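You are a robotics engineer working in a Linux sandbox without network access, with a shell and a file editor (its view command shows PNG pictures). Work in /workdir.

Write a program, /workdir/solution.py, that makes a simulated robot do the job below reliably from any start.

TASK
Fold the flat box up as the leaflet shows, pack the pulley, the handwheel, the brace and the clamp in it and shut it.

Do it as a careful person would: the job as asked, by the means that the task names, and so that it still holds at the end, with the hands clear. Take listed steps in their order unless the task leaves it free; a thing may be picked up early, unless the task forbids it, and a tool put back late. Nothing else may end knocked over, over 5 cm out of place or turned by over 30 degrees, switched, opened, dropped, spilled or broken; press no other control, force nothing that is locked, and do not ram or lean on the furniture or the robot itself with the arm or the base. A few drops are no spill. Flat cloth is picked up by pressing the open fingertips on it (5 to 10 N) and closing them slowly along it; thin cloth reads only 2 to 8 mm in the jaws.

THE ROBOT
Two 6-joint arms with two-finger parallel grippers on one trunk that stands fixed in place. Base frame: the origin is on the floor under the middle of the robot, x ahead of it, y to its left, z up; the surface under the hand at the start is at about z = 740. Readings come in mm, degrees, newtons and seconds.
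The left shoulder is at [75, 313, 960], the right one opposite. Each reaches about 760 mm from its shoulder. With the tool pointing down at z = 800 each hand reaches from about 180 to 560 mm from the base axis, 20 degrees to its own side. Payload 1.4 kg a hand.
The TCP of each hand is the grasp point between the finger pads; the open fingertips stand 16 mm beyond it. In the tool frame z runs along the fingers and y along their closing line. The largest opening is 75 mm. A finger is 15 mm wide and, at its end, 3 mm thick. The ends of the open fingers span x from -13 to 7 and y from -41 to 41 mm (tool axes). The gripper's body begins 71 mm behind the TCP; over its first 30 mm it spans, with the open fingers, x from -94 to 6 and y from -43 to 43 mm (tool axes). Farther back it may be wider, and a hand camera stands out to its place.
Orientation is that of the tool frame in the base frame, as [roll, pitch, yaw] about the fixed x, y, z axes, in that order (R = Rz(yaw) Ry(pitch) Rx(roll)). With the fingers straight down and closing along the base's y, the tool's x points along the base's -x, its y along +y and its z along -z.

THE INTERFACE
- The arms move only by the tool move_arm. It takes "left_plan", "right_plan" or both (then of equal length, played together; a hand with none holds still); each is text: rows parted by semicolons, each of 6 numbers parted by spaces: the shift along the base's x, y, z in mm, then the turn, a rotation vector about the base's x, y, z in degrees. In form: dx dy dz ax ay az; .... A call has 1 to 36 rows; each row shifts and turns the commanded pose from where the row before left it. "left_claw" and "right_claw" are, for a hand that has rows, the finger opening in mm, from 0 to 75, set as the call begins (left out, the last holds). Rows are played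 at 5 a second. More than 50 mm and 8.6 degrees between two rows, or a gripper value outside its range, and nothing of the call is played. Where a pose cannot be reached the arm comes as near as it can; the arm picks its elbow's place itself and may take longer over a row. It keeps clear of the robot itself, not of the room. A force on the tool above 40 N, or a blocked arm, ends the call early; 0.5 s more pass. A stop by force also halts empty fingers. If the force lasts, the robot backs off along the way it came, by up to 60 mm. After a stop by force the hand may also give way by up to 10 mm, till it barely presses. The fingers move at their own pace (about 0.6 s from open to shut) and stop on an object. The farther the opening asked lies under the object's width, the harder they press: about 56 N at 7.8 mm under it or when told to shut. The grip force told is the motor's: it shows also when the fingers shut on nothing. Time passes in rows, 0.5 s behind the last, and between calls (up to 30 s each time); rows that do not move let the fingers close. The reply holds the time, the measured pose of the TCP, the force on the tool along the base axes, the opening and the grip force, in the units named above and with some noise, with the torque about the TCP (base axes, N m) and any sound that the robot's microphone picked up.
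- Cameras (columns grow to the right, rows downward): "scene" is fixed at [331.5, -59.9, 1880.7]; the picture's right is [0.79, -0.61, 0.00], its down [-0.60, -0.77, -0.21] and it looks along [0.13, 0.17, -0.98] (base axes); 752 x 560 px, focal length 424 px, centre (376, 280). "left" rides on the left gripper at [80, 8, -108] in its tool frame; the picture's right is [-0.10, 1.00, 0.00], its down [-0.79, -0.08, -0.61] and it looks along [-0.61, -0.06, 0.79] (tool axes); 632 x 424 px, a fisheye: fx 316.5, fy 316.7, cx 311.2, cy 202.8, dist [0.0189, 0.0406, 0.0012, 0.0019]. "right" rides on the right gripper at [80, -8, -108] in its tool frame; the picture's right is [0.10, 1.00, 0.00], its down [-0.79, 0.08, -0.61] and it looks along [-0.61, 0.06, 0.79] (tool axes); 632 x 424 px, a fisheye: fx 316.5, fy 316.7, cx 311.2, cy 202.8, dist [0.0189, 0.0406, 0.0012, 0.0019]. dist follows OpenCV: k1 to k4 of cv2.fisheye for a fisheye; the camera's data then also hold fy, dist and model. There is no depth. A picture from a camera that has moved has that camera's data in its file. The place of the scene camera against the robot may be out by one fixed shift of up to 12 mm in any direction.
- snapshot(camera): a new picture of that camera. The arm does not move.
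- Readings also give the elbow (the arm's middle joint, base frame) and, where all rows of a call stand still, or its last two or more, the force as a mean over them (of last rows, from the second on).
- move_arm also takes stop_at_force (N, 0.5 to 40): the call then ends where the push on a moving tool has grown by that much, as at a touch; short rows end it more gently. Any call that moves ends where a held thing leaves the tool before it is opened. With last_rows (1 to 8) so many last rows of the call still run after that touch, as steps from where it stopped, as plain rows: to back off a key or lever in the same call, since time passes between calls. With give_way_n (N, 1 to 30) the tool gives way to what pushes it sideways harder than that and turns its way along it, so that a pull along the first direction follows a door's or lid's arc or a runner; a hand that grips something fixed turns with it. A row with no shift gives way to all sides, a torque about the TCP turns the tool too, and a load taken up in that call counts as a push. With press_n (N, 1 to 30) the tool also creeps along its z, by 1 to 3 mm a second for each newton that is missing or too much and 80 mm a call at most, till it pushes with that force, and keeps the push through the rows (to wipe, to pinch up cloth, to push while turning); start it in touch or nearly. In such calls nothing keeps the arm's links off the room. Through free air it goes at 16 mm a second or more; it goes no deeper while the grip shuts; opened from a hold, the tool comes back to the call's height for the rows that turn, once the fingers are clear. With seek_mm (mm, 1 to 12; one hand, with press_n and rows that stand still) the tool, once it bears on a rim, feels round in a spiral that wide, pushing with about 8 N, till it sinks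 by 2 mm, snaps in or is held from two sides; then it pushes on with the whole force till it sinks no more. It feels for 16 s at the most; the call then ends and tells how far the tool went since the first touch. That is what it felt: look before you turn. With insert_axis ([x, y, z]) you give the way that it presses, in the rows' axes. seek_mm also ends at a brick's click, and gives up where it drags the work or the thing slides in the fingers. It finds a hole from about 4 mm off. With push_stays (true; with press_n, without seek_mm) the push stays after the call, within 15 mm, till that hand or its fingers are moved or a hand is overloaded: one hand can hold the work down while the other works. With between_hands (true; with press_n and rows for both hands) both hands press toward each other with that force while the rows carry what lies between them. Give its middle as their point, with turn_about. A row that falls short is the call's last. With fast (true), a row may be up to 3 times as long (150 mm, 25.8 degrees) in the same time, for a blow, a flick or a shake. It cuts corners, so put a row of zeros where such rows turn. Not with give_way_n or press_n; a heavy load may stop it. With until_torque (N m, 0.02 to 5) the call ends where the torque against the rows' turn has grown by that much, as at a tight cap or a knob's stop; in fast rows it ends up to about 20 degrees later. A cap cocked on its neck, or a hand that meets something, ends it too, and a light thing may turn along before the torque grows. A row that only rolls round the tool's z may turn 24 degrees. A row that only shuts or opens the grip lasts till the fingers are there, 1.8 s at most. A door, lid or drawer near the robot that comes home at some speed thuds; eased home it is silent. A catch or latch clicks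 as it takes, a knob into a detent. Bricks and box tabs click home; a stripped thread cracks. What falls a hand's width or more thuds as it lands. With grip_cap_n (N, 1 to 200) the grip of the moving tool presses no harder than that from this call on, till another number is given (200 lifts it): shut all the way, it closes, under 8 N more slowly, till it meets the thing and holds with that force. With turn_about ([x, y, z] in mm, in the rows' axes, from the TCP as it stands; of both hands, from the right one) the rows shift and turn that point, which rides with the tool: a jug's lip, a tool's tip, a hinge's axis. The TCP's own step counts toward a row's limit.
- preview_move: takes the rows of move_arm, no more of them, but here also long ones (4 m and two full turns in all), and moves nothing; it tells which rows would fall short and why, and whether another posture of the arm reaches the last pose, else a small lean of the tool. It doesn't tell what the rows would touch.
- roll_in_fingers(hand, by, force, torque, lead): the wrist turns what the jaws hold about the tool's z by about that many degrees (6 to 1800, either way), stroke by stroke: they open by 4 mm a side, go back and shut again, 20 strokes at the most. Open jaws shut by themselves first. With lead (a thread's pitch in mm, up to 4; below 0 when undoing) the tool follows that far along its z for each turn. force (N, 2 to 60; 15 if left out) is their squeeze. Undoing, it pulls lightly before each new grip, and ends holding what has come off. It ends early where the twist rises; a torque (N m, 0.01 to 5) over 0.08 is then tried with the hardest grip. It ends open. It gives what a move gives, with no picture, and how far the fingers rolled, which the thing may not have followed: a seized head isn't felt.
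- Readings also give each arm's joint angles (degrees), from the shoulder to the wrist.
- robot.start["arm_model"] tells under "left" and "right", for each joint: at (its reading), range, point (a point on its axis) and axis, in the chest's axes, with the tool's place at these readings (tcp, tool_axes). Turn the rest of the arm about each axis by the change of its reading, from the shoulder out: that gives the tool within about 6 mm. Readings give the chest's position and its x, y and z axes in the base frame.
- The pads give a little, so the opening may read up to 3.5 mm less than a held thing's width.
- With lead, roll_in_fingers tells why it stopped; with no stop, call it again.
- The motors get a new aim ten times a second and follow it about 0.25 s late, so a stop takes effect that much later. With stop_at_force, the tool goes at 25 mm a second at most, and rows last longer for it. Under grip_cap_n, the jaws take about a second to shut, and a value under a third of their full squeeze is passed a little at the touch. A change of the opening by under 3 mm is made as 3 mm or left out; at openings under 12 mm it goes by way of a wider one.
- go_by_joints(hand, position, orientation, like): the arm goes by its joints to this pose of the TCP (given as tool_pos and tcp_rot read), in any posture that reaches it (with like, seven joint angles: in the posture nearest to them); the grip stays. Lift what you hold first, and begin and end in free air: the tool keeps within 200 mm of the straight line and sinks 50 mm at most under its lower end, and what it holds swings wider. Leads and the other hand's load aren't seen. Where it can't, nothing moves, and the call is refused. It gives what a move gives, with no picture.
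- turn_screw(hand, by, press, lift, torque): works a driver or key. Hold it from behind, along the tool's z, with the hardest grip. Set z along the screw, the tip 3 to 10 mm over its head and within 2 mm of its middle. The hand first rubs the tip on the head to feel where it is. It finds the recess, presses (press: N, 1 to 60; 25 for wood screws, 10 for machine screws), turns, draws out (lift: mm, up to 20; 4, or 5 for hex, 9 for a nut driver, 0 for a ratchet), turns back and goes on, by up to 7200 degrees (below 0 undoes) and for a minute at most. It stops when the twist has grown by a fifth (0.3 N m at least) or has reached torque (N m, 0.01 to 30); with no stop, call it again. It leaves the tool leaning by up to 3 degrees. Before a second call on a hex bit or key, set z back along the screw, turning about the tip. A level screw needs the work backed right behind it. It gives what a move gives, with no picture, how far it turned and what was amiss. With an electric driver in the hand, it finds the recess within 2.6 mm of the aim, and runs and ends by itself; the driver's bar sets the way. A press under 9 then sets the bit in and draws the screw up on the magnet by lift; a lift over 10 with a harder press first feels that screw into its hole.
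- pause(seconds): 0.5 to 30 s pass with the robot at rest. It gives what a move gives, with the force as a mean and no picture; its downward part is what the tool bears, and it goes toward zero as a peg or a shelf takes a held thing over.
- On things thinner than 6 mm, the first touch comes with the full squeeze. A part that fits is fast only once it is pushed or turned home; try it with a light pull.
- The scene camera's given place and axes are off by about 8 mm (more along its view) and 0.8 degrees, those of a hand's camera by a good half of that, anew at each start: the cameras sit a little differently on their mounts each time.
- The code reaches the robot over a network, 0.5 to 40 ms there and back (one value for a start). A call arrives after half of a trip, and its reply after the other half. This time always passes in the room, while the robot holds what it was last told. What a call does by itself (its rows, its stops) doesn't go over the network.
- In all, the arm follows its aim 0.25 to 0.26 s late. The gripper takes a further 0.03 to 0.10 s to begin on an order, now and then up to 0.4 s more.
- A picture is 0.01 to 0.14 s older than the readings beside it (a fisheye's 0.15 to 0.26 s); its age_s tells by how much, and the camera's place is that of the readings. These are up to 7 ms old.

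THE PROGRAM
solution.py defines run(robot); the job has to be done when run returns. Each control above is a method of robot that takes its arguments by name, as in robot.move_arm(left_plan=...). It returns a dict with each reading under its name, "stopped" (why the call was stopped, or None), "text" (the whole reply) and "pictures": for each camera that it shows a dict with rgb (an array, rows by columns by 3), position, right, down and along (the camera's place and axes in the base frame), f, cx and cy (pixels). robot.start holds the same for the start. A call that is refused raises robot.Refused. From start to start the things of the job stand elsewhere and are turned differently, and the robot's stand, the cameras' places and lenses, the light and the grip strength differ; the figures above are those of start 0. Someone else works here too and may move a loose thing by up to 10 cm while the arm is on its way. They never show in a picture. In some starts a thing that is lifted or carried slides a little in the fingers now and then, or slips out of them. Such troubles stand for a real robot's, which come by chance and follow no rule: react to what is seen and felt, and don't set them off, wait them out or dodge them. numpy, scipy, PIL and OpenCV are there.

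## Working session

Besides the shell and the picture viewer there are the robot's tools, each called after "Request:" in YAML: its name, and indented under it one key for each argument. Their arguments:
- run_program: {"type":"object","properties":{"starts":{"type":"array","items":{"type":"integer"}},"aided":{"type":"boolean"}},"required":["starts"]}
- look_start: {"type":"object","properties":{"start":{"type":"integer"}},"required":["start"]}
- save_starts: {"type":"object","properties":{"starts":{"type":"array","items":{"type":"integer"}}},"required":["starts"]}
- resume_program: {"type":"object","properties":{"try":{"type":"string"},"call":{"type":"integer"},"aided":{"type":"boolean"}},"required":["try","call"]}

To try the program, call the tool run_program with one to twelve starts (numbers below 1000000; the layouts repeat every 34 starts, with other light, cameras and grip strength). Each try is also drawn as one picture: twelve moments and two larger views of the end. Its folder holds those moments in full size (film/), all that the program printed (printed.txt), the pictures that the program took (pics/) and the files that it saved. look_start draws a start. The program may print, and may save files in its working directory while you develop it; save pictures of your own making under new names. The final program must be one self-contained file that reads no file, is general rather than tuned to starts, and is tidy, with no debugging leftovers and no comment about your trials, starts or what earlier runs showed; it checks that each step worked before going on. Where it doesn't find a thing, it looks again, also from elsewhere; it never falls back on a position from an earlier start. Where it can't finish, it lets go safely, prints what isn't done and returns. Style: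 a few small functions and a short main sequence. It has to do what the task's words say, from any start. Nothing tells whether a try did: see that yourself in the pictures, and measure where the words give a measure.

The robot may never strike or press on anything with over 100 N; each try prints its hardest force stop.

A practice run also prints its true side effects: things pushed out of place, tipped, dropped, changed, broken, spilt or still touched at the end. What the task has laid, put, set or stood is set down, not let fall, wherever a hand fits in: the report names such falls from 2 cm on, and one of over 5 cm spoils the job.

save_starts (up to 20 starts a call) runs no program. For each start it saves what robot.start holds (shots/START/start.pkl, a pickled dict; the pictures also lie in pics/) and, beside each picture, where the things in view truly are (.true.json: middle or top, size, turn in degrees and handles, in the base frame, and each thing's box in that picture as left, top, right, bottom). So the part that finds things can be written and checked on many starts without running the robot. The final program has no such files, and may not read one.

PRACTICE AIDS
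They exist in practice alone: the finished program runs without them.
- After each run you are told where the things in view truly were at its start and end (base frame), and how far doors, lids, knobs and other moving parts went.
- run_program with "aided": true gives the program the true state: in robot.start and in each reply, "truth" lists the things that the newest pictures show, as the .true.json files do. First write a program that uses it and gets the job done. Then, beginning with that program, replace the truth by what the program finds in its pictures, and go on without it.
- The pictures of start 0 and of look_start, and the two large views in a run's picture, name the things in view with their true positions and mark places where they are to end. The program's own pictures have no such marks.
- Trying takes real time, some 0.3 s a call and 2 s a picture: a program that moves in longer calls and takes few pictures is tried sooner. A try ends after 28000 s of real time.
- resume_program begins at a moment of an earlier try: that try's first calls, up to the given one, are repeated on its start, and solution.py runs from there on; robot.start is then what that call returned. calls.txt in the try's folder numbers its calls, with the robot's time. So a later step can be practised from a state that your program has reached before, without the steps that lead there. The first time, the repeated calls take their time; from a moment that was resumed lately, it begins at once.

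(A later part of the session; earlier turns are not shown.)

Request:
run_program:
  starts: [222,300,301,302,303,304,305,306,307,308,309,310]
  aided: true

```text
start 222: the program ran to its end; ended at 905 s after 353 calls; force stops 0; side effects: none; picture: runs/117_start222/film.png
truly, at the start (base frame, mm): flat box middle [517.0, -354.0, 741.0], turned -161.0 degrees; pulley middle [380.0, 63.0, 753.0], turned -113.0 degrees; flat box inside top [517.0, -355.0, 743.0], turned -161.0 degrees; handwheel middle [350.0, -8.0, 753.0], turned -103.0 degrees; brace middle [452.0, 33.0, 753.0], turned -121.0 degrees; clamp middle [422.0, -39.0, 753.0], turned -88.0 degrees; flat box right front ear middle [366.0, -290.0, 741.0], turned to -0.0 degrees (shut 90.0, open 0.0); order tray middle [401.0, 12.0, 745.0], turned -113.0 degrees; flat box inner wall middle [462.0, -201.0, 741.0], turned to -0.0 degrees (shut 90.0, open 0.0); flat box wall top middle [471.0, -226.0, 741.0], turned to -0.0 degrees (shut 90.0, open 0.0); flat box front wall middle [480.0, -252.0, 741.0], turned to -0.0 degrees (shut 90.0, open 0.0); flat box right side middle [403.0, -394.0, 741.0], turned to 0.0 degrees (shut 90.0, open 0.0); flat box left front ear middle [594.0, -210.0, 741.0], turned to -0.0 degrees (shut 90.0, open 0.0); flat box right back ear middle [439.0, -495.0, 741.0], turned to 0.0 degrees (shut 90.0, open 0.0)
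truly, at the end (base frame, mm): flat box middle [411.0, -197.0, 747.0], turned 141.0 degrees; pulley middle [380.0, 63.0, 753.0], turned -113.0 degrees; flat box inside top [409.0, -199.0, 748.0], turned 141.0 degrees; handwheel middle [350.0, -8.0, 753.0], turned -103.0 degrees; brace middle [452.0, 33.0, 753.0], turned -121.0 degrees; clamp middle [422.0, -42.0, 753.0], turned -88.0 degrees; flat box lid flap middle [252.0, -393.0, 892.0], turned to -4.8 degrees (shut 90.0, open 0.0); flat box left lid wing middle [382.0, -408.0, 827.0], turned to 0.2 degrees (shut 90.0, open 0.0); flat box lid middle [297.0, -337.0, 824.0], turned to 9.3 degrees (shut 90.0, open 0.0); flat box right lid wing middle [210.0, -269.0, 827.0], turned to 0.1 degrees (shut 90.0, open 0.0); flat box back wall middle [345.0, -278.0, 755.0], turned to 38.8 degrees (shut 90.0, open 0.0); flat box left back ear middle [413.0, -305.0, 766.0], turned to 88.8 degrees (shut 90.0, open 0.0); flat box right back ear middle [305.0, -217.0, 766.0], turned to 91.0 degrees (shut 90.0, open 0.0); flat box left side middle [485.0, -259.0, 771.0], turned to 89.4 degrees (shut 90.0, open 0.0); flat box right side middle [334.0, -138.0, 771.0], turned to 89.5 degrees (shut 90.0, open 0.0); fan carrier middle [636.0, 439.0, 764.0], turned 0.0 degrees
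truly, parts that move: flat box right front ear turns from 90 (shut) to 0 (open) degrees: -0 at the start, -2.3 to 145.5 on the way, 89.6 at the end; flat box inner wall turns from 90 (shut) to 0 (open) degrees: -0 at the start, -0 to 111.5 on the way, 90 at the end; flat box wall top turns from 90 (shut) to 0 (open) degrees: -0 at the start, -0.3 to 96.9 on the way, 89.2 at the end; flat box front wall turns from 90 (shut) to 0 (open) degrees: -0 at the start, -0.1 to 90.7 on the way, 89.4 at the end; flat box right side turns from 90 (shut) to 0 (open) degrees: 0 at the start, 0 to 135.5 on the way, 89.5 at the end; flat box left front ear turns from 90 (shut) to 0 (open) degrees: -0 at the start, -3.9 to 145.4 on the way, 89.6 at the end; flat box right back ear turns from 90 (shut) to 0 (open) degrees: 0 at the start, -2.3 to 153.4 on the way, 91 at the end; flat box right lid wing turns from 90 (shut) to 0 (open) degrees: 0 at the start, 0 to 0.2 on the way, 0.1 at the end
fold wing far wing: the box is not as expected
fold wing far wing: the box is not as expected
fold wing far wing: the box is not as expected
fold wing far wing: the box is not as expected
fold wing far wing: the box is not as expected

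start 300: the program ran to its end; ended at 1171 s after 497 calls; force stops 0; side effects: none; picture: runs/117_start300/film.png
truly, at the start (base frame, mm): flat box middle [358.0, -179.0, 741.0], turned 148.0 degrees; pulley middle [515.0, 178.0, 753.0], turned 134.0 degrees; flat box inside top [357.0, -181.0, 743.0], turned 148.0 degrees; handwheel middle [461.0, 235.0, 753.0], turned 144.0 degrees; brace middle [459.0, 124.0, 753.0], turned 126.0 degrees; clamp middle [405.0, 181.0, 753.0], turned 159.0 degrees; flat box right side middle [256.0, -115.0, 741.0], turned to 0.0 degrees (shut 90.0, open 0.0); flat box right front ear middle [315.0, -22.0, 741.0], turned to -0.0 degrees (shut 90.0, open 0.0); flat box front wall middle [416.0, -88.0, 741.0], turned to -0.0 degrees (shut 90.0, open 0.0); flat box wall top middle [431.0, -65.0, 741.0], turned to -0.0 degrees (shut 90.0, open 0.0); order tray middle [460.0, 180.0, 745.0], turned 134.0 degrees; flat box inner wall middle [445.0, -42.0, 741.0], turned to -0.0 degrees (shut 90.0, open 0.0); flat box right back ear middle [199.0, -206.0, 741.0], turned to 0.0 degrees (shut 90.0, open 0.0); flat box back wall middle [300.0, -271.0, 741.0], turned to -0.0 degrees (shut 90.0, open 0.0); flat box left side middle [460.0, -244.0, 741.0], turned to 0.0 degrees (shut 90.0, open 0.0); flat box left front ear middle [519.0, -151.0, 741.0], turned to -0.0 degrees (shut 90.0, open 0.0)
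truly, at the end (base frame, mm): flat box middle [363.0, -74.0, 741.0], turned 180.0 degrees; pulley middle [404.0, -107.0, 752.0], turned 55.0 degrees; flat box inside top [363.0, -76.0, 743.0], turned 180.0 degrees; handwheel middle [319.0, -107.0, 752.0], turned 90.0 degrees; brace middle [321.0, -40.0, 752.0], turned 87.0 degrees; clamp middle [405.0, -45.0, 752.0], turned 89.0 degrees; fan carrier middle [586.0, 489.0, 764.0], turned 0.0 degrees; flat box right back ear middle [293.0, -154.0, 766.0], turned to 89.5 degrees (shut 90.0, open 0.0); folded teal t-shirt middle [411.0, -791.0, 771.0], turned -89.0 degrees; folded teal t-shirt middle [419.0, -787.0, 750.0], turned -91.0 degrees; flat box back wall middle [362.0, -159.0, 766.0], turned to 87.5 degrees (shut 90.0, open 0.0); order tray middle [460.0, 180.0, 745.0], turned 134.0 degrees; flat box right lid wing middle [270.0, -78.0, 768.0], turned to 89.4 degrees (shut 90.0, open 0.0)
truly, parts that move: flat box right side turns from 90 (shut) to 0 (open) degrees: 0 at the start, 0 to 137 on the way, 89.7 at the end; flat box right front ear turns from 90 (shut) to 0 (open) degrees: -0 at the start, -5.1 to 145.4 on the way, 89.6 at the end; flat box front wall turns from 90 (shut) to 0 (open) degrees: -0 at the start, -0.8 to 90.7 on the way, 89.4 at the end; flat box wall top turns from 90 (shut) to 0 (open) degrees: -0 at the start, -0.3 to 97.2 on the way, 90 at the end; flat box inner wall turns from 90 (shut) to 0 (open) degrees: -0 at the start, -0 to 110.9 on the way, 89.1 at the end; flat box right back ear turns from 90 (shut) to 0 (open) degrees: 0 at the start, -5 to 153.3 on the way, 89.5 at the end; flat box back wall turns from 90 (shut) to 0 (open) degrees: -0 at the start, -1.2 to 90.5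 on the way, 87.5 at the end; flat box left side turns from 90 (shut) to 0 (open) degrees: 0 at the start, 0 to 134.9 on the way, 89.6 at the end

start 301: the program ran to its end; ended at 1341 s after 572 calls; force stops 0; side effects: none; picture: runs/117_start301/film.png
truly, at the start (base frame, mm): flat box middle [499.0, -370.0, 742.0], turned -5.0 degrees; pulley middle [408.0, 158.0, 753.0], turned 152.0 degrees; flat box inside top [499.0, -368.0, 744.0], turned -5.0 degrees; handwheel middle [339.0, 195.0, 753.0], turned 162.0 degrees; brace middle [372.0, 89.0, 753.0], turned 144.0 degrees; clamp middle [303.0, 126.0, 753.0], turned 177.0 degrees; flat box left back ear middle [389.0, -251.0, 742.0], turned to -0.0 degrees (shut 90.0, open 0.0); flat box left side middle [379.0, -359.0, 742.0], turned to 0.0 degrees (shut 90.0, open 0.0); flat box left lid wing middle [409.0, -146.0, 742.0], turned to 0.0 degrees (shut 90.0, open 0.0); flat box back wall middle [509.0, -262.0, 743.0], turned to -0.2 degrees (shut 90.0, open 0.0); flat box lid middle [519.0, -160.0, 742.0], turned to -0.0 degrees (shut 90.0, open 0.0); flat box left front ear middle [368.0, -468.0, 742.0], turned to 0.1 degrees (shut 90.0, open 0.0); fan carrier middle [586.0, 439.0, 764.0], turned 0.0 degrees; order tray middle [355.0, 142.0, 745.0], turned 152.0 degrees; flat box lid flap middle [528.0, -62.0, 742.0], turned to -0.0 degrees (shut 90.0, open 0.0); flat box front wall middle [488.0, -478.0, 742.0], turned to -0.0 degrees (shut 90.0, open 0.0)
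truly, at the end (base frame, mm): flat box middle [356.0, -66.0, 741.0], turned 179.0 degrees; pulley middle [401.0, -93.0, 752.0], turned 87.0 degrees; flat box inside top [356.0, -67.0, 743.0], turned 179.0 degrees; handwheel middle [313.0, -93.0, 752.0], turned 89.0 degrees; brace middle [313.0, -28.0, 752.0], turned 88.0 degrees; clamp middle [399.0, -40.0, 752.0], turned 88.0 degrees; fan carrier middle [586.0, 439.0, 764.0], turned 0.0 degrees; flat box right back ear middle [285.0, -145.0, 766.0], turned to 89.5 degrees (shut 90.0, open 0.0); flat box back wall middle [355.0, -151.0, 766.0], turned to 87.5 degrees (shut 90.0, open 0.0); folded teal t-shirt middle [411.0, -841.0, 771.0], turned -89.0 degrees; folded teal t-shirt middle [419.0, -837.0, 750.0], turned -91.0 degrees; order tray middle [355.0, 142.0, 745.0], turned 152.0 degrees
truly, parts that move: flat box left back ear turns from 90 (shut) to 0 (open) degrees: -0 at the start, -4.4 to 153.6 on the way, 89.5 at the end; flat box left side turns from 90 (shut) to 0 (open) degrees: 0 at the start, 0 to 136.7 on the way, 89.7 at the end; flat box left lid wing turns from 90 (shut) to 0 (open) degrees: 0 at the start, 0 to 152.6 on the way, 90.4 at the end; flat box back wall turns from 90 (shut) to 0 (open) degrees: -0.2 at the start, -1.3 to 90.5 on the way, 87.5 at the end; flat box lid turns from 90 (shut) to 0 (open) degrees: -0 at the start, -0.6 to 94.9 on the way, 94.9 at the end; flat box left front ear turns from 90 (shut) to 0 (open) degrees: 0.1 at the start, -4.5 to 145.6 on the way, 89.6 at the end; flat box lid flap turns from 90 (shut) to 0 (open) degrees: -0 at the start, -12.8 to 119.7 on the way, 84.8 at the end; flat box front wall turns from 90 (shut) to 0 (open) degrees: -0 at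 the start, -0.3 to 90.7 on the way, 89.4 at the end

start 302: the program ran to its end; ended at 1163 s after 493 calls; force stops 0; side effects: none; picture: runs/117_start302/film.png
truly, at the start (base frame, mm): flat box middle [486.0, -251.0, 742.0], turned -177.0 degrees; pulley middle [490.0, 118.0, 753.0], turned 40.0 degrees; flat box inside top [486.0, -253.0, 744.0], turned -177.0 degrees; handwheel middle [550.0, 168.0, 753.0], turned 50.0 degrees; brace middle [440.0, 177.0, 753.0], turned 32.0 degrees; clamp middle [500.0, 228.0, 753.0], turned 65.0 degrees; flat box right front ear middle [360.0, -148.0, 742.0], turned to -0.0 degrees (shut 90.0, open 0.0); flat box right side middle [365.0, -258.0, 742.0], turned to 0.0 degrees (shut 90.0, open 0.0); flat box front wall middle [480.0, -143.0, 742.0], turned to -0.0 degrees (shut 90.0, open 0.0); flat box wall top middle [478.0, -116.0, 742.0], turned to -0.0 degrees (shut 90.0, open 0.0); flat box inner wall middle [477.0, -89.0, 742.0], turned to -0.0 degrees (shut 90.0, open 0.0); flat box right back ear middle [372.0, -366.0, 742.0], turned to 0.0 degrees (shut 90.0, open 0.0); flat box left front ear middle [600.0, -135.0, 743.0], turned to -0.0 degrees (shut 90.0, open 0.0); flat box back wall middle [492.0, -360.0, 742.0], turned to -0.0 degrees (shut 90.0, open 0.0); flat box left side middle [606.0, -245.0, 743.0], turned to 0.1 degrees (shut 90.0, open 0.0); flat box right lid wing middle [387.0, -472.0, 742.0], turned to 0.0 degrees (shut 90.0, open 0.0)
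truly, at the end (base frame, mm): flat box middle [357.0, -74.0, 741.0], turned 179.0 degrees; pulley middle [402.0, -108.0, 752.0], turned -24.0 degrees; flat box inside top [357.0, -75.0, 743.0], turned 179.0 degrees; handwheel middle [315.0, -104.0, 752.0], turned -31.0 degrees; brace middle [316.0, -36.0, 752.0], turned -2.0 degrees; clamp middle [401.0, -51.0, 752.0], turned -95.0 degrees; fan carrier middle [586.0, 489.0, 764.0], turned 0.0 degrees; folded teal t-shirt middle [411.0, -791.0, 771.0], turned -89.0 degrees; folded teal t-shirt middle [419.0, -787.0, 750.0], turned -91.0 degrees; flat box right back ear middle [286.0, -153.0, 766.0], turned to 89.5 degrees (shut 90.0, open 0.0); flat box back wall middle [356.0, -158.0, 766.0], turned to 88.5 degrees (shut 90.0, open 0.0); order tray middle [495.0, 173.0, 745.0], turned 40.0 degrees
truly, parts that move: flat box right front ear turns from 90 (shut) to 0 (open) degrees: -0 at the start, -3.3 to 145.5 on the way, 89.6 at the end; flat box right side turns from 90 (shut) to 0 (open) degrees: 0 at the start, 0 to 136.1 on the way, 89.5 at the end; flat box front wall turns from 90 (shut) to 0 (open) degrees: -0 at the start, -1.4 to 90.7 on the way, 89.4 at the end; flat box wall top turns from 90 (shut) to 0 (open) degrees: -0 at the start, -0.3 to 96.8 on the way, 89.9 at the end; flat box inner wall turns from 90 (shut) to 0 (open) degrees: -0 at the start, -0 to 111.2 on the way, 89.2 at the end; flat box right back ear turns from 90 (shut) to 0 (open) degrees: 0 at the start, -3.3 to 153.5 on the way, 89.5 at the end; flat box left front ear turns from 90 (shut) to 0 (open) degrees: -0 at the start, -2.6 to 145.9 on the way, 89.6 at the end; flat box back wall turns from 90 (shut) to 0 (open) degrees: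 -0 at the start, -1.2 to 90.5 on the way, 88.5 at the end

start 303: the program ran to its end; ended at 1160 s after 494 calls; force stops 0; side effects: none; picture: runs/117_start303/film.png
truly, at the start (base frame, mm): flat box middle [379.0, -100.0, 741.0], turned 162.0 degrees; pulley middle [329.0, 195.0, 753.0], turned -9.0 degrees; flat box inside top [378.0, -102.0, 743.0], turned 162.0 degrees; handwheel middle [406.0, 182.0, 753.0], turned 1.0 degrees; brace middle [341.0, 272.0, 753.0], turned -17.0 degrees; clamp middle [418.0, 259.0, 753.0], turned 16.0 degrees; order tray middle [373.0, 227.0, 745.0], turned -9.0 degrees; flat box right side middle [264.0, -64.0, 741.0], turned to 0.0 degrees (shut 90.0, open 0.0); flat box right front ear middle [297.0, 41.0, 741.0], turned to -0.0 degrees (shut 90.0, open 0.0); flat box front wall middle [411.0, 3.0, 741.0], turned to -0.0 degrees (shut 90.0, open 0.0); flat box right back ear middle [231.0, -166.0, 741.0], turned to 0.0 degrees (shut 90.0, open 0.0); flat box wall top middle [419.0, 29.0, 741.0], turned to -0.0 degrees (shut 90.0, open 0.0); flat box inner wall middle [428.0, 55.0, 741.0], turned to 0.0 degrees (shut 90.0, open 0.0); flat box back wall middle [346.0, -203.0, 741.0], turned to -0.0 degrees (shut 90.0, open 0.0); flat box left side middle [494.0, -136.0, 741.0], turned to 0.0 degrees (shut 90.0, open 0.0); flat box left front ear middle [527.0, -31.0, 741.0], turned to -0.0 degrees (shut 90.0, open 0.0)
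truly, at the end (base frame, mm): flat box middle [363.0, -83.0, 741.0], turned 178.0 degrees; pulley middle [406.0, -112.0, 752.0], turned -74.0 degrees; flat box inside top [363.0, -84.0, 743.0], turned 178.0 degrees; handwheel middle [321.0, -111.0, 752.0], turned -91.0 degrees; brace middle [319.0, -65.0, 752.0], turned -92.0 degrees; clamp middle [408.0, -57.0, 752.0], turned -94.0 degrees; folded teal t-shirt middle [411.0, -691.0, 771.0], turned -89.0 degrees; folded teal t-shirt middle [420.0, -687.0, 750.0], turned -91.0 degrees; order tray middle [373.0, 227.0, 745.0], turned -9.0 degrees; fan carrier middle [586.0, 589.0, 764.0], turned 0.0 degrees; flat box right back ear middle [291.0, -161.0, 766.0], turned to 89.5 degrees (shut 90.0, open 0.0); flat box back wall middle [360.0, -168.0, 766.0], turned to 87.5 degrees (shut 90.0, open 0.0)
truly, parts that move: flat box right side turns from 90 (shut) to 0 (open) degrees: 0 at the start, 0 to 136.6 on the way, 89.7 at the end; flat box right front ear turns from 90 (shut) to 0 (open) degrees: -0 at the start, -4.3 to 145.2 on the way, 89.6 at the end; flat box front wall turns from 90 (shut) to 0 (open) degrees: -0 at the start, -0.4 to 90.7 on the way, 89.4 at the end; flat box right back ear turns from 90 (shut) to 0 (open) degrees: 0 at the start, -4.2 to 153.1 on the way, 89.5 at the end; flat box wall top turns from 90 (shut) to 0 (open) degrees: -0 at the start, -0.3 to 94.3 on the way, 89.2 at the end; flat box inner wall turns from 90 (shut) to 0 (open) degrees: 0 at the start, 0 to 109 on the way, 90 at the end; flat box back wall turns from 90 (shut) to 0 (open) degrees: -0 at the start, -0.9 to 90.5 on the way, 87.5 at the end; flat box left side turns from 90 (shut) to 0 (open) degrees: 0 at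 the start, 0 to 136.4 on the way, 89.7 at the end

start 304: the program ran to its end; ended at 1264 s after 537 calls; force stops 0; side effects: none; picture: runs/117_start304/film.png
truly, at the start (base frame, mm): flat box middle [429.0, -92.0, 741.0], turned -71.0 degrees; pulley middle [426.0, 138.0, 753.0], turned 51.0 degrees; flat box inside top [431.0, -91.0, 743.0], turned -71.0 degrees; handwheel middle [475.0, 199.0, 753.0], turned 61.0 degrees; brace middle [365.0, 187.0, 753.0], turned 43.0 degrees; clamp middle [414.0, 248.0, 753.0], turned 76.0 degrees; flat box left front ear middle [287.0, -13.0, 742.0], turned to 0.0 degrees (shut 90.0, open 0.0); flat box wall top middle [301.0, -135.0, 741.0], turned to 0.0 degrees (shut 90.0, open 0.0); flat box inner wall middle [275.0, -144.0, 741.0], turned to 0.0 degrees (shut 90.0, open 0.0); flat box front wall middle [327.0, -126.0, 742.0], turned to -0.0 degrees (shut 90.0, open 0.0); flat box left side middle [391.0, 23.0, 742.0], turned to 0.0 degrees (shut 90.0, open 0.0); order tray middle [420.0, 193.0, 745.0], turned 51.0 degrees; flat box right front ear middle [364.0, -241.0, 742.0], turned to -0.0 degrees (shut 90.0, open 0.0); flat box left back ear middle [493.0, 57.0, 741.0], turned to 0.0 degrees (shut 90.0, open 0.0); flat box right side middle [468.0, -206.0, 742.0], turned to 0.0 degrees (shut 90.0, open 0.0); flat box back wall middle [532.0, -57.0, 742.0], turned to 0.3 degrees (shut 90.0, open 0.0)
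truly, at the end (base frame, mm): flat box middle [358.0, -71.0, 741.0], turned 178.0 degrees; pulley middle [397.0, -103.0, 752.0], turned -14.0 degrees; flat box inside top [358.0, -73.0, 743.0], turned 178.0 degrees; brace middle [317.0, -33.0, 752.0], turned -4.0 degrees; clamp middle [401.0, -48.0, 752.0], turned -94.0 degrees; folded teal t-shirt middle [461.0, -741.0, 771.0], turned -89.0 degrees; folded teal t-shirt middle [470.0, -737.0, 750.0], turned -91.0 degrees; order tray middle [420.0, 193.0, 745.0], turned 51.0 degrees; flat box right back ear middle [286.0, -149.0, 766.0], turned to 89.4 degrees (shut 90.0, open 0.0); flat box back wall middle [355.0, -156.0, 766.0], turned to 87.5 degrees (shut 90.0, open 0.0); fan carrier middle [636.0, 539.0, 764.0], turned 0.0 degrees
truly, parts that move: flat box left front ear turns from 90 (shut) to 0 (open) degrees: 0 at the start, -1.8 to 145.7 on the way, 89.6 at the end; flat box wall top turns from 90 (shut) to 0 (open) degrees: 0 at the start, -0.3 to 96.6 on the way, 89.7 at the end; flat box inner wall turns from 90 (shut) to 0 (open) degrees: 0 at the start, 0 to 110.6 on the way, 89.4 at the end; flat box front wall turns from 90 (shut) to 0 (open) degrees: -0 at the start, -1.5 to 90.7 on the way, 89.4 at the end; flat box left side turns from 90 (shut) to 0 (open) degrees: 0 at the start, -0.1 to 135.2 on the way, 89.6 at the end; flat box right front ear turns from 90 (shut) to 0 (open) degrees: -0 at the start, -2.8 to 145.7 on the way, 89.6 at the end; flat box left back ear turns from 90 (shut) to 0 (open) degrees: 0 at the start, -1.7 to 152.5 on the way, 89.4 at the end; flat box right side turns from 90 (shut) to 0 (open) degrees: 0 at the start, 0 to 135.8 on the way, 89.6 at the end

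start 305: the program ran to its end; ended at 1205 s after 524 calls; force stops 0; side effects: none; picture: runs/117_start305/film.png
truly, at the start (base frame, mm): flat box middle [465.0, -278.0, 743.0], turned -173.0 degrees; pulley middle [322.0, 182.0, 753.0], turned -167.0 degrees; flat box inside top [465.0, -280.0, 744.0], turned -173.0 degrees; handwheel middle [246.0, 164.0, 753.0], turned -157.0 degrees; brace middle [340.0, 106.0, 753.0], turned -175.0 degrees; clamp middle [264.0, 88.0, 753.0], turned -142.0 degrees; flat box right front ear middle [331.0, -185.0, 742.0], turned to -0.0 degrees (shut 90.0, open 0.0); order tray middle [293.0, 135.0, 745.0], turned -167.0 degrees; flat box right side middle [345.0, -294.0, 742.0], turned to 0.0 degrees (shut 90.0, open 0.0); flat box front wall middle [451.0, -171.0, 743.0], turned to -0.0 degrees (shut 90.0, open 0.0); flat box wall top middle [447.0, -144.0, 742.0], turned to -0.0 degrees (shut 90.0, open 0.0); flat box inner wall middle [444.0, -117.0, 742.0], turned to -0.0 degrees (shut 90.0, open 0.0); flat box right back ear middle [359.0, -400.0, 742.0], turned to -0.0 degrees (shut 90.0, open 0.0); flat box back wall middle [478.0, -386.0, 742.0], turned to -0.1 degrees (shut 90.0, open 0.0); flat box left front ear middle [570.0, -154.0, 744.0], turned to -0.0 degrees (shut 90.0, open 0.0); flat box left side middle [584.0, -263.0, 744.0], turned to 0.6 degrees (shut 90.0, open 0.0)
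truly, at the end (base frame, mm): flat box middle [367.0, -62.0, 741.0], turned -179.0 degrees; pulley middle [410.0, -94.0, 752.0], turned 130.0 degrees; flat box inside top [367.0, -64.0, 743.0], turned -179.0 degrees; handwheel middle [328.0, -96.0, 752.0], turned -151.0 degrees; brace middle [323.0, -24.0, 752.0], turned 92.0 degrees; clamp middle [411.0, -38.0, 752.0], turned -89.0 degrees; fan carrier middle [536.0, 489.0, 764.0], turned 0.0 degrees; folded teal t-shirt middle [361.0, -791.0, 771.0], turned -89.0 degrees; folded teal t-shirt middle [369.0, -787.0, 750.0], turned -91.0 degrees; flat box right back ear middle [299.0, -144.0, 766.0], turned to 89.5 degrees (shut 90.0, open 0.0); flat box back wall middle [368.0, -147.0, 766.0], turned to 87.5 degrees (shut 90.0, open 0.0); order tray middle [293.0, 135.0, 745.0], turned -167.0 degrees
truly, parts that move: flat box right front ear turns from 90 (shut) to 0 (open) degrees: -0 at the start, -15.5 to 145.4 on the way, 89.6 at the end; flat box right side turns from 90 (shut) to 0 (open) degrees: 0 at the start, 0 to 142.1 on the way, 89.6 at the end; flat box front wall turns from 90 (shut) to 0 (open) degrees: -0 at the start, -0.2 to 90.7 on the way, 89.4 at the end; flat box wall top turns from 90 (shut) to 0 (open) degrees: -0 at the start, -0.2 to 96.7 on the way, 90.1 at the end; flat box inner wall turns from 90 (shut) to 0 (open) degrees: -0 at the start, -0 to 108.1 on the way, 89 at the end; flat box right back ear turns from 90 (shut) to 0 (open) degrees: -0 at the start, -15.5 to 153.6 on the way, 89.5 at the end; flat box back wall turns from 90 (shut) to 0 (open) degrees: -0.1 at the start, -1 to 90.5 on the way, 87.5 at the end; flat box left front ear turns from 90 (shut) to 0 (open)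 degrees: -0 at the start, -6 to 145.6 on the way, 89.6 at the end

start 306: the program ran to its end; ended at 1206 s after 518 calls; force stops 0; side effects: none; picture: runs/117_start306/film.png
truly, at the start (base frame, mm): flat box middle [519.0, -166.0, 741.0], turned 138.0 degrees; pulley middle [596.0, 177.0, 753.0], turned 166.0 degrees; flat box inside top [518.0, -167.0, 743.0], turned 138.0 degrees; handwheel middle [520.0, 195.0, 753.0], turned 176.0 degrees; brace middle [578.0, 101.0, 753.0], turned 158.0 degrees; clamp middle [502.0, 119.0, 753.0], turned -169.0 degrees; flat box right back ear middle [357.0, -164.0, 741.0], turned to 0.0 degrees (shut 90.0, open 0.0); flat box right lid wing middle [293.0, -250.0, 741.0], turned to 0.0 degrees (shut 90.0, open 0.0); flat box right side middle [430.0, -84.0, 741.0], turned to 0.0 degrees (shut 90.0, open 0.0); flat box back wall middle [446.0, -246.0, 741.0], turned to -0.0 degrees (shut 90.0, open 0.0); flat box lid middle [377.0, -322.0, 741.0], turned to 0.0 degrees (shut 90.0, open 0.0); flat box right front ear middle [504.0, -3.0, 741.0], turned to -0.0 degrees (shut 90.0, open 0.0); fan carrier middle [636.0, 489.0, 764.0], turned 0.0 degrees; flat box lid flap middle [310.0, -395.0, 741.0], turned to 0.0 degrees (shut 90.0, open 0.0); flat box front wall middle [592.0, -86.0, 741.0], turned to -0.0 degrees (shut 90.0, open 0.0); flat box wall top middle [611.0, -66.0, 741.0], turned to 0.0 degrees (shut 90.0, open 0.0)
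truly, at the end (base frame, mm): flat box middle [358.0, -69.0, 741.0], turned 179.0 degrees; pulley middle [400.0, -95.0, 752.0], turned 87.0 degrees; flat box inside top [358.0, -71.0, 743.0], turned 179.0 degrees; handwheel middle [316.0, -102.0, 752.0], turned 90.0 degrees; brace middle [312.0, -34.0, 752.0], turned 90.0 degrees; clamp middle [401.0, -42.0, 752.0], turned 88.0 degrees; flat box right back ear middle [287.0, -149.0, 766.0], turned to 89.4 degrees (shut 90.0, open 0.0); folded teal t-shirt middle [461.0, -791.0, 771.0], turned -89.0 degrees; flat box back wall middle [356.0, -154.0, 766.0], turned to 87.6 degrees (shut 90.0, open 0.0); folded teal t-shirt middle [469.0, -787.0, 750.0], turned -91.0 degrees; fan carrier middle [636.0, 489.0, 764.0], turned 0.0 degrees
truly, parts that move: flat box right back ear turns from 90 (shut) to 0 (open) degrees: 0 at the start, -5.6 to 153.5 on the way, 89.4 at the end; flat box right lid wing turns from 90 (shut) to 0 (open) degrees: 0 at the start, 0 to 151.9 on the way, 90.4 at the end; flat box right side turns from 90 (shut) to 0 (open) degrees: 0 at the start, 0 to 137.2 on the way, 89.6 at the end; flat box back wall turns from 90 (shut) to 0 (open) degrees: -0 at the start, -0.9 to 90.5 on the way, 87.6 at the end; flat box lid turns from 90 (shut) to 0 (open) degrees: 0 at the start, -0.6 to 94.8 on the way, 94.8 at the end; flat box right front ear turns from 90 (shut) to 0 (open) degrees: -0 at the start, -5.6 to 145.6 on the way, 89.6 at the end; flat box lid flap turns from 90 (shut) to 0 (open) degrees: 0 at the start, -14 to 120.4 on the way, 84.9 at the end; flat box front wall turns from 90 (shut) to 0 (open) degrees: -0 at the start, -0.8 to 90.7 on the way, 89.4 at the end

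start 307: the program ran to its end; ended at 1250 s after 528 calls; force stops 0; side effects: none; picture: runs/117_start307/film.png
truly, at the start (base frame, mm): flat box middle [436.0, -255.0, 741.0], turned -149.0 degrees; pulley middle [416.0, 106.0, 753.0], turned -110.0 degrees; flat box inside top [437.0, -256.0, 743.0], turned -149.0 degrees; handwheel middle [389.0, 33.0, 753.0], turned -100.0 degrees; brace middle [489.0, 79.0, 753.0], turned -118.0 degrees; clamp middle [462.0, 6.0, 753.0], turned -85.0 degrees; flat box right front ear middle [276.0, -222.0, 741.0], turned to -0.0 degrees (shut 90.0, open 0.0); flat box front wall middle [381.0, -162.0, 741.0], turned to -0.0 degrees (shut 90.0, open 0.0); flat box wall top middle [367.0, -138.0, 741.0], turned to -0.0 degrees (shut 90.0, open 0.0); flat box inner wall middle [353.0, -115.0, 741.0], turned to 0.0 degrees (shut 90.0, open 0.0); flat box right side middle [333.0, -317.0, 741.0], turned to 0.0 degrees (shut 90.0, open 0.0); flat box left front ear middle [483.0, -99.0, 741.0], turned to -0.0 degrees (shut 90.0, open 0.0); flat box right back ear middle [388.0, -409.0, 741.0], turned to 0.0 degrees (shut 90.0, open 0.0); flat box back wall middle [492.0, -348.0, 741.0], turned to -0.0 degrees (shut 90.0, open 0.0); flat box left side middle [540.0, -193.0, 741.0], turned to 0.0 degrees (shut 90.0, open 0.0); flat box left back ear middle [595.0, -286.0, 741.0], turned to 0.0 degrees (shut 90.0, open 0.0)
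truly, at the end (base frame, mm): flat box middle [360.0, -135.0, 741.0], turned 178.0 degrees; pulley middle [401.0, -172.0, 752.0], turned -155.0 degrees; flat box inside top [360.0, -137.0, 743.0], turned 178.0 degrees; handwheel middle [316.0, -167.0, 752.0], turned -151.0 degrees; brace middle [315.0, -118.0, 752.0], turned 180.0 degrees; clamp middle [402.0, -111.0, 752.0], turned -93.0 degrees; flat box right back ear middle [288.0, -214.0, 766.0], turned to 89.5 degrees (shut 90.0, open 0.0); flat box back wall middle [357.0, -219.0, 766.0], turned to 89.0 degrees (shut 90.0, open 0.0); flat box right lid wing middle [268.0, -136.0, 768.0], turned to 90.1 degrees (shut 90.0, open 0.0); flat box lid middle [360.0, -141.0, 786.0], turned to 93.4 degrees (shut 90.0, open 0.0); flat box right side middle [263.0, -132.0, 766.0], turned to 89.5 degrees (shut 90.0, open 0.0); fan carrier middle [636.0, 439.0, 764.0], turned 0.0 degrees; folded teal t-shirt middle [461.0, -841.0, 771.0], turned -89.0 degrees; folded teal t-shirt middle [469.0, -837.0, 750.0], turned -91.0 degrees; flat box left side middle [457.0, -138.0, 766.0], turned to 89.5 degrees (shut 90.0, open 0.0)
truly, parts that move: flat box right front ear turns from 90 (shut) to 0 (open) degrees: -0 at the start, -1.3 to 144.9 on the way, 89.6 at the end; flat box front wall turns from 90 (shut) to 0 (open) degrees: -0 at the start, -1.1 to 90.7 on the way, 89.4 at the end; flat box wall top turns from 90 (shut) to 0 (open) degrees: -0 at the start, -0.3 to 96.8 on the way, 91.2 at the end; flat box inner wall turns from 90 (shut) to 0 (open) degrees: 0 at the start, 0 to 111.1 on the way, 87.9 at the end; flat box right side turns from 90 (shut) to 0 (open) degrees: 0 at the start, 0 to 134.9 on the way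, 89.5 at the end; flat box left front ear turns from 90 (shut) to 0 (open) degrees: -0 at the start, -5.9 to 145.8 on the way, 89.6 at the end; flat box right back ear turns from 90 (shut) to 0 (open) degrees: 0 at the start, -1.3 to 154.2 on the way, 89.5 at the end; flat box back wall turns from 90 (shut) to 0 (open) degrees: -0 at the start, -1.1 to 90.5 on the way, 89 at the end

start 308: the program ran to its end; ended at 1231 s after 522 calls; force stops 0; side effects: none; picture: runs/117_start308/film.png
truly, at the start (base frame, mm): flat box middle [381.0, -256.0, 741.0], turned -140.0 degrees; pulley middle [374.0, 225.0, 753.0], turned 180.0 degrees; flat box inside top [382.0, -257.0, 743.0], turned -140.0 degrees; handwheel middle [296.0, 225.0, 753.0], turned -170.0 degrees; brace middle [374.0, 147.0, 753.0], turned 172.0 degrees; clamp middle [296.0, 147.0, 753.0], turned -155.0 degrees; flat box front wall middle [311.0, -173.0, 741.0], turned to -0.0 degrees (shut 90.0, open 0.0); flat box wall top middle [293.0, -152.0, 741.0], turned to -0.0 degrees (shut 90.0, open 0.0); flat box inner wall middle [276.0, -131.0, 741.0], turned to -0.0 degrees (shut 90.0, open 0.0); flat box left front ear middle [402.0, -94.0, 741.0], turned to -0.0 degrees (shut 90.0, open 0.0); flat box left side middle [473.0, -178.0, 741.0], turned to 0.0 degrees (shut 90.0, open 0.0); flat box right front ear middle [218.0, -249.0, 741.0], turned to -0.0 degrees (shut 90.0, open 0.0); flat box right side middle [288.0, -333.0, 741.0], turned to 0.0 degrees (shut 90.0, open 0.0); order tray middle [335.0, 186.0, 745.0], turned 180.0 degrees; flat box back wall middle [450.0, -339.0, 741.0], turned to -0.0 degrees (shut 90.0, open 0.0); flat box left back ear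 middle [542.0, -261.0, 741.0], turned to 0.0 degrees (shut 90.0, open 0.0)
truly, at the end (base frame, mm): flat box middle [365.0, -73.0, 741.0], turned -180.0 degrees; pulley middle [411.0, -104.0, 752.0], turned 102.0 degrees; flat box inside top [365.0, -75.0, 743.0], turned -180.0 degrees; handwheel middle [326.0, -103.0, 752.0], turned 150.0 degrees; brace middle [322.0, -37.0, 752.0], turned 90.0 degrees; clamp middle [410.0, -47.0, 752.0], turned 91.0 degrees; fan carrier middle [536.0, 489.0, 764.0], turned 0.0 degrees; folded teal t-shirt middle [361.0, -791.0, 771.0], turned -89.0 degrees; folded teal t-shirt middle [369.0, -787.0, 750.0], turned -91.0 degrees; flat box right back ear middle [295.0, -154.0, 766.0], turned to 89.5 degrees (shut 90.0, open 0.0); order tray middle [335.0, 186.0, 745.0], turned 180.0 degrees; flat box back wall middle [365.0, -157.0, 766.0], turned to 88.9 degrees (shut 90.0, open 0.0)
truly, parts that move: flat box front wall turns from 90 (shut) to 0 (open) degrees: -0 at the start, -0.4 to 90.7 on the way, 89.4 at the end; flat box wall top turns from 90 (shut) to 0 (open) degrees: -0 at the start, -0.3 to 96.9 on the way, 90.2 at the end; flat box inner wall turns from 90 (shut) to 0 (open) degrees: -0 at the start, -0 to 105.7 on the way, 88.9 at the end; flat box left front ear turns from 90 (shut) to 0 (open) degrees: -0 at the start, -1.6 to 145.5 on the way, 89.6 at the end; flat box left side turns from 90 (shut) to 0 (open) degrees: 0 at the start, 0 to 135.1 on the way, 89.5 at the end; flat box right front ear turns from 90 (shut) to 0 (open) degrees: -0 at the start, -3.3 to 145.4 on the way, 89.6 at the end; flat box right side turns from 90 (shut) to 0 (open) degrees: 0 at the start, 0 to 136.1 on the way, 89.5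 at the end; flat box back wall turns from 90 (shut) to 0 (open) degrees: -0 at the start, -0.7 to 90.5 on the way, 88.9 at the end

start 309: the program ran to its end; ended at 1214 s after 517 calls; force stops 0; side effects: none; picture: runs/117_start309/film.png
truly, at the start (base frame, mm): flat box middle [305.0, -141.0, 741.0], turned 159.0 degrees; pulley middle [373.0, 259.0, 753.0], turned 163.0 degrees; flat box inside top [304.0, -143.0, 743.0], turned 159.0 degrees; handwheel middle [298.0, 282.0, 753.0], turned 173.0 degrees; brace middle [350.0, 184.0, 753.0], turned 155.0 degrees; clamp middle [275.0, 207.0, 753.0], turned -172.0 degrees; flat box right front ear middle [230.0, 4.0, 741.0], turned to -0.0 degrees (shut 90.0, open 0.0); flat box front wall middle [343.0, -40.0, 741.0], turned to -0.0 degrees (shut 90.0, open 0.0); flat box wall top middle [352.0, -14.0, 741.0], turned to -0.0 degrees (shut 90.0, open 0.0); flat box inner wall middle [362.0, 11.0, 741.0], turned to -0.0 degrees (shut 90.0, open 0.0); order tray middle [324.0, 233.0, 745.0], turned 163.0 degrees; flat box right side middle [192.0, -98.0, 741.0], turned to 0.0 degrees (shut 90.0, open 0.0); flat box left front ear middle [456.0, -81.0, 741.0], turned to -0.0 degrees (shut 90.0, open 0.0); flat box right back ear middle [154.0, -199.0, 741.0], turned to 0.0 degrees (shut 90.0, open 0.0); flat box left side middle [417.0, -183.0, 741.0], turned to 0.0 degrees (shut 90.0, open 0.0); flat box back wall middle [266.0, -242.0, 741.0], turned to -0.0 degrees (shut 90.0, open 0.0)
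truly, at the end (base frame, mm): flat box middle [358.0, -73.0, 741.0], turned 178.0 degrees; pulley middle [402.0, -106.0, 752.0], turned 83.0 degrees; flat box inside top [358.0, -74.0, 743.0], turned 178.0 degrees; handwheel middle [318.0, -105.0, 752.0], turned 89.0 degrees; brace middle [313.0, -37.0, 752.0], turned 92.0 degrees; clamp middle [401.0, -47.0, 752.0], turned 60.0 degrees; folded teal t-shirt middle [359.0, -650.0, 771.0], turned -92.0 degrees; folded teal t-shirt middle [368.0, -649.0, 750.0], turned -95.0 degrees; order tray middle [324.0, 233.0, 745.0], turned 163.0 degrees; fan carrier middle [536.0, 639.0, 764.0], turned 0.0 degrees; flat box right back ear middle [286.0, -152.0, 766.0], turned to 89.5 degrees (shut 90.0, open 0.0); flat box back wall middle [356.0, -157.0, 766.0], turned to 88.7 degrees (shut 90.0, open 0.0)
truly, parts that move: flat box right front ear turns from 90 (shut) to 0 (open) degrees: -0 at the start, -6.2 to 145.1 on the way, 89.6 at the end; flat box front wall turns from 90 (shut) to 0 (open) degrees: -0 at the start, -0.5 to 90.7 on the way, 89.4 at the end; flat box wall top turns from 90 (shut) to 0 (open) degrees: -0 at the start, -0.3 to 96.9 on the way, 90.6 at the end; flat box inner wall turns from 90 (shut) to 0 (open) degrees: -0 at the start, -0 to 110.3 on the way, 88.6 at the end; flat box right side turns from 90 (shut) to 0 (open) degrees: 0 at the start, 0 to 137.5 on the way, 89.5 at the end; flat box left front ear turns from 90 (shut) to 0 (open) degrees: -0 at the start, -0.2 to 145.5 on the way, 89.6 at the end; flat box right back ear turns from 90 (shut) to 0 (open) degrees: 0 at the start, -6.2 to 153 on the way, 89.5 at the end; flat box left side turns from 90 (shut) to 0 (open) degrees: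 0 at the start, 0 to 134 on the way, 89.5 at the end

start 310: the program ran to its end; ended at 1323 s after 558 calls; force stops 0; side effects: none; picture: runs/117_start310/film.png
truly, at the start (base frame, mm): flat box middle [480.0, -304.0, 742.0], turned -19.0 degrees; pulley middle [301.0, 204.0, 753.0], turned -88.0 degrees; flat box inside top [481.0, -303.0, 744.0], turned -19.0 degrees; handwheel middle [303.0, 127.0, 753.0], turned -78.0 degrees; brace middle [379.0, 207.0, 753.0], turned -96.0 degrees; clamp middle [381.0, 129.0, 753.0], turned -63.0 degrees; order tray middle [341.0, 167.0, 745.0], turned -88.0 degrees; flat box left side middle [366.0, -266.0, 742.0], turned to 0.1 degrees (shut 90.0, open 0.0); flat box left back ear middle [401.0, -164.0, 742.0], turned to -0.0 degrees (shut 90.0, open 0.0); flat box left front ear middle [331.0, -370.0, 742.0], turned to 0.0 degrees (shut 90.0, open 0.0); flat box left lid wing middle [444.0, -66.0, 742.0], turned to 0.0 degrees (shut 90.0, open 0.0); flat box back wall middle [515.0, -202.0, 742.0], turned to -0.1 degrees (shut 90.0, open 0.0); flat box front wall middle [445.0, -407.0, 742.0], turned to -0.0 degrees (shut 90.0, open 0.0); flat box lid middle [548.0, -104.0, 742.0], turned to -0.0 degrees (shut 90.0, open 0.0); flat box wall top middle [436.0, -433.0, 742.0], turned to -0.0 degrees (shut 90.0, open 0.0); flat box inner wall middle [428.0, -458.0, 742.0], turned to -0.0 degrees (shut 90.0, open 0.0)
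truly, at the end (base frame, mm): flat box middle [365.0, -75.0, 741.0], turned 178.0 degrees; pulley middle [407.0, -108.0, 752.0], turned -152.0 degrees; flat box inside top [365.0, -76.0, 743.0], turned 178.0 degrees; handwheel middle [323.0, -106.0, 752.0], turned -151.0 degrees; brace middle [321.0, -61.0, 752.0], turned 176.0 degrees; clamp middle [407.0, -51.0, 752.0], turned -91.0 degrees; fan carrier middle [586.0, 489.0, 764.0], turned 0.0 degrees; folded teal t-shirt middle [411.0, -791.0, 771.0], turned -89.0 degrees; folded teal t-shirt middle [419.0, -787.0, 750.0], turned -91.0 degrees; order tray middle [341.0, 167.0, 745.0], turned -88.0 degrees; flat box right back ear middle [293.0, -154.0, 766.0], turned to 89.4 degrees (shut 90.0, open 0.0); flat box back wall middle [363.0, -160.0, 766.0], turned to 87.5 degrees (shut 90.0, open 0.0)
truly, parts that move: flat box left side turns from 90 (shut) to 0 (open) degrees: 0.1 at the start, -0.2 to 136.9 on the way, 89.6 at the end; flat box left back ear turns from 90 (shut) to 0 (open) degrees: -0 at the start, -4.8 to 153.5 on the way, 89.4 at the end; flat box left front ear turns from 90 (shut) to 0 (open) degrees: 0 at the start, -4.8 to 146 on the way, 89.6 at the end; flat box left lid wing turns from 90 (shut) to 0 (open) degrees: 0 at the start, 0 to 152.4 on the way, 90.4 at the end; flat box back wall turns from 90 (shut) to 0 (open) degrees: -0.1 at the start, -0.8 to 90.5 on the way, 87.5 at the end; flat box front wall turns from 90 (shut) to 0 (open) degrees: -0 at the start, -1.1 to 90.7 on the way, 89.4 at the end; flat box lid turns from 90 (shut) to 0 (open) degrees: -0 at the start, -0.5 to 94.9 on the way, 94.9 at the end; flat box wall top turns from 90 (shut) to 0 (open) degrees: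 -0 at the start, -0.3 to 96.9 on the way, 90.1 at the end
```

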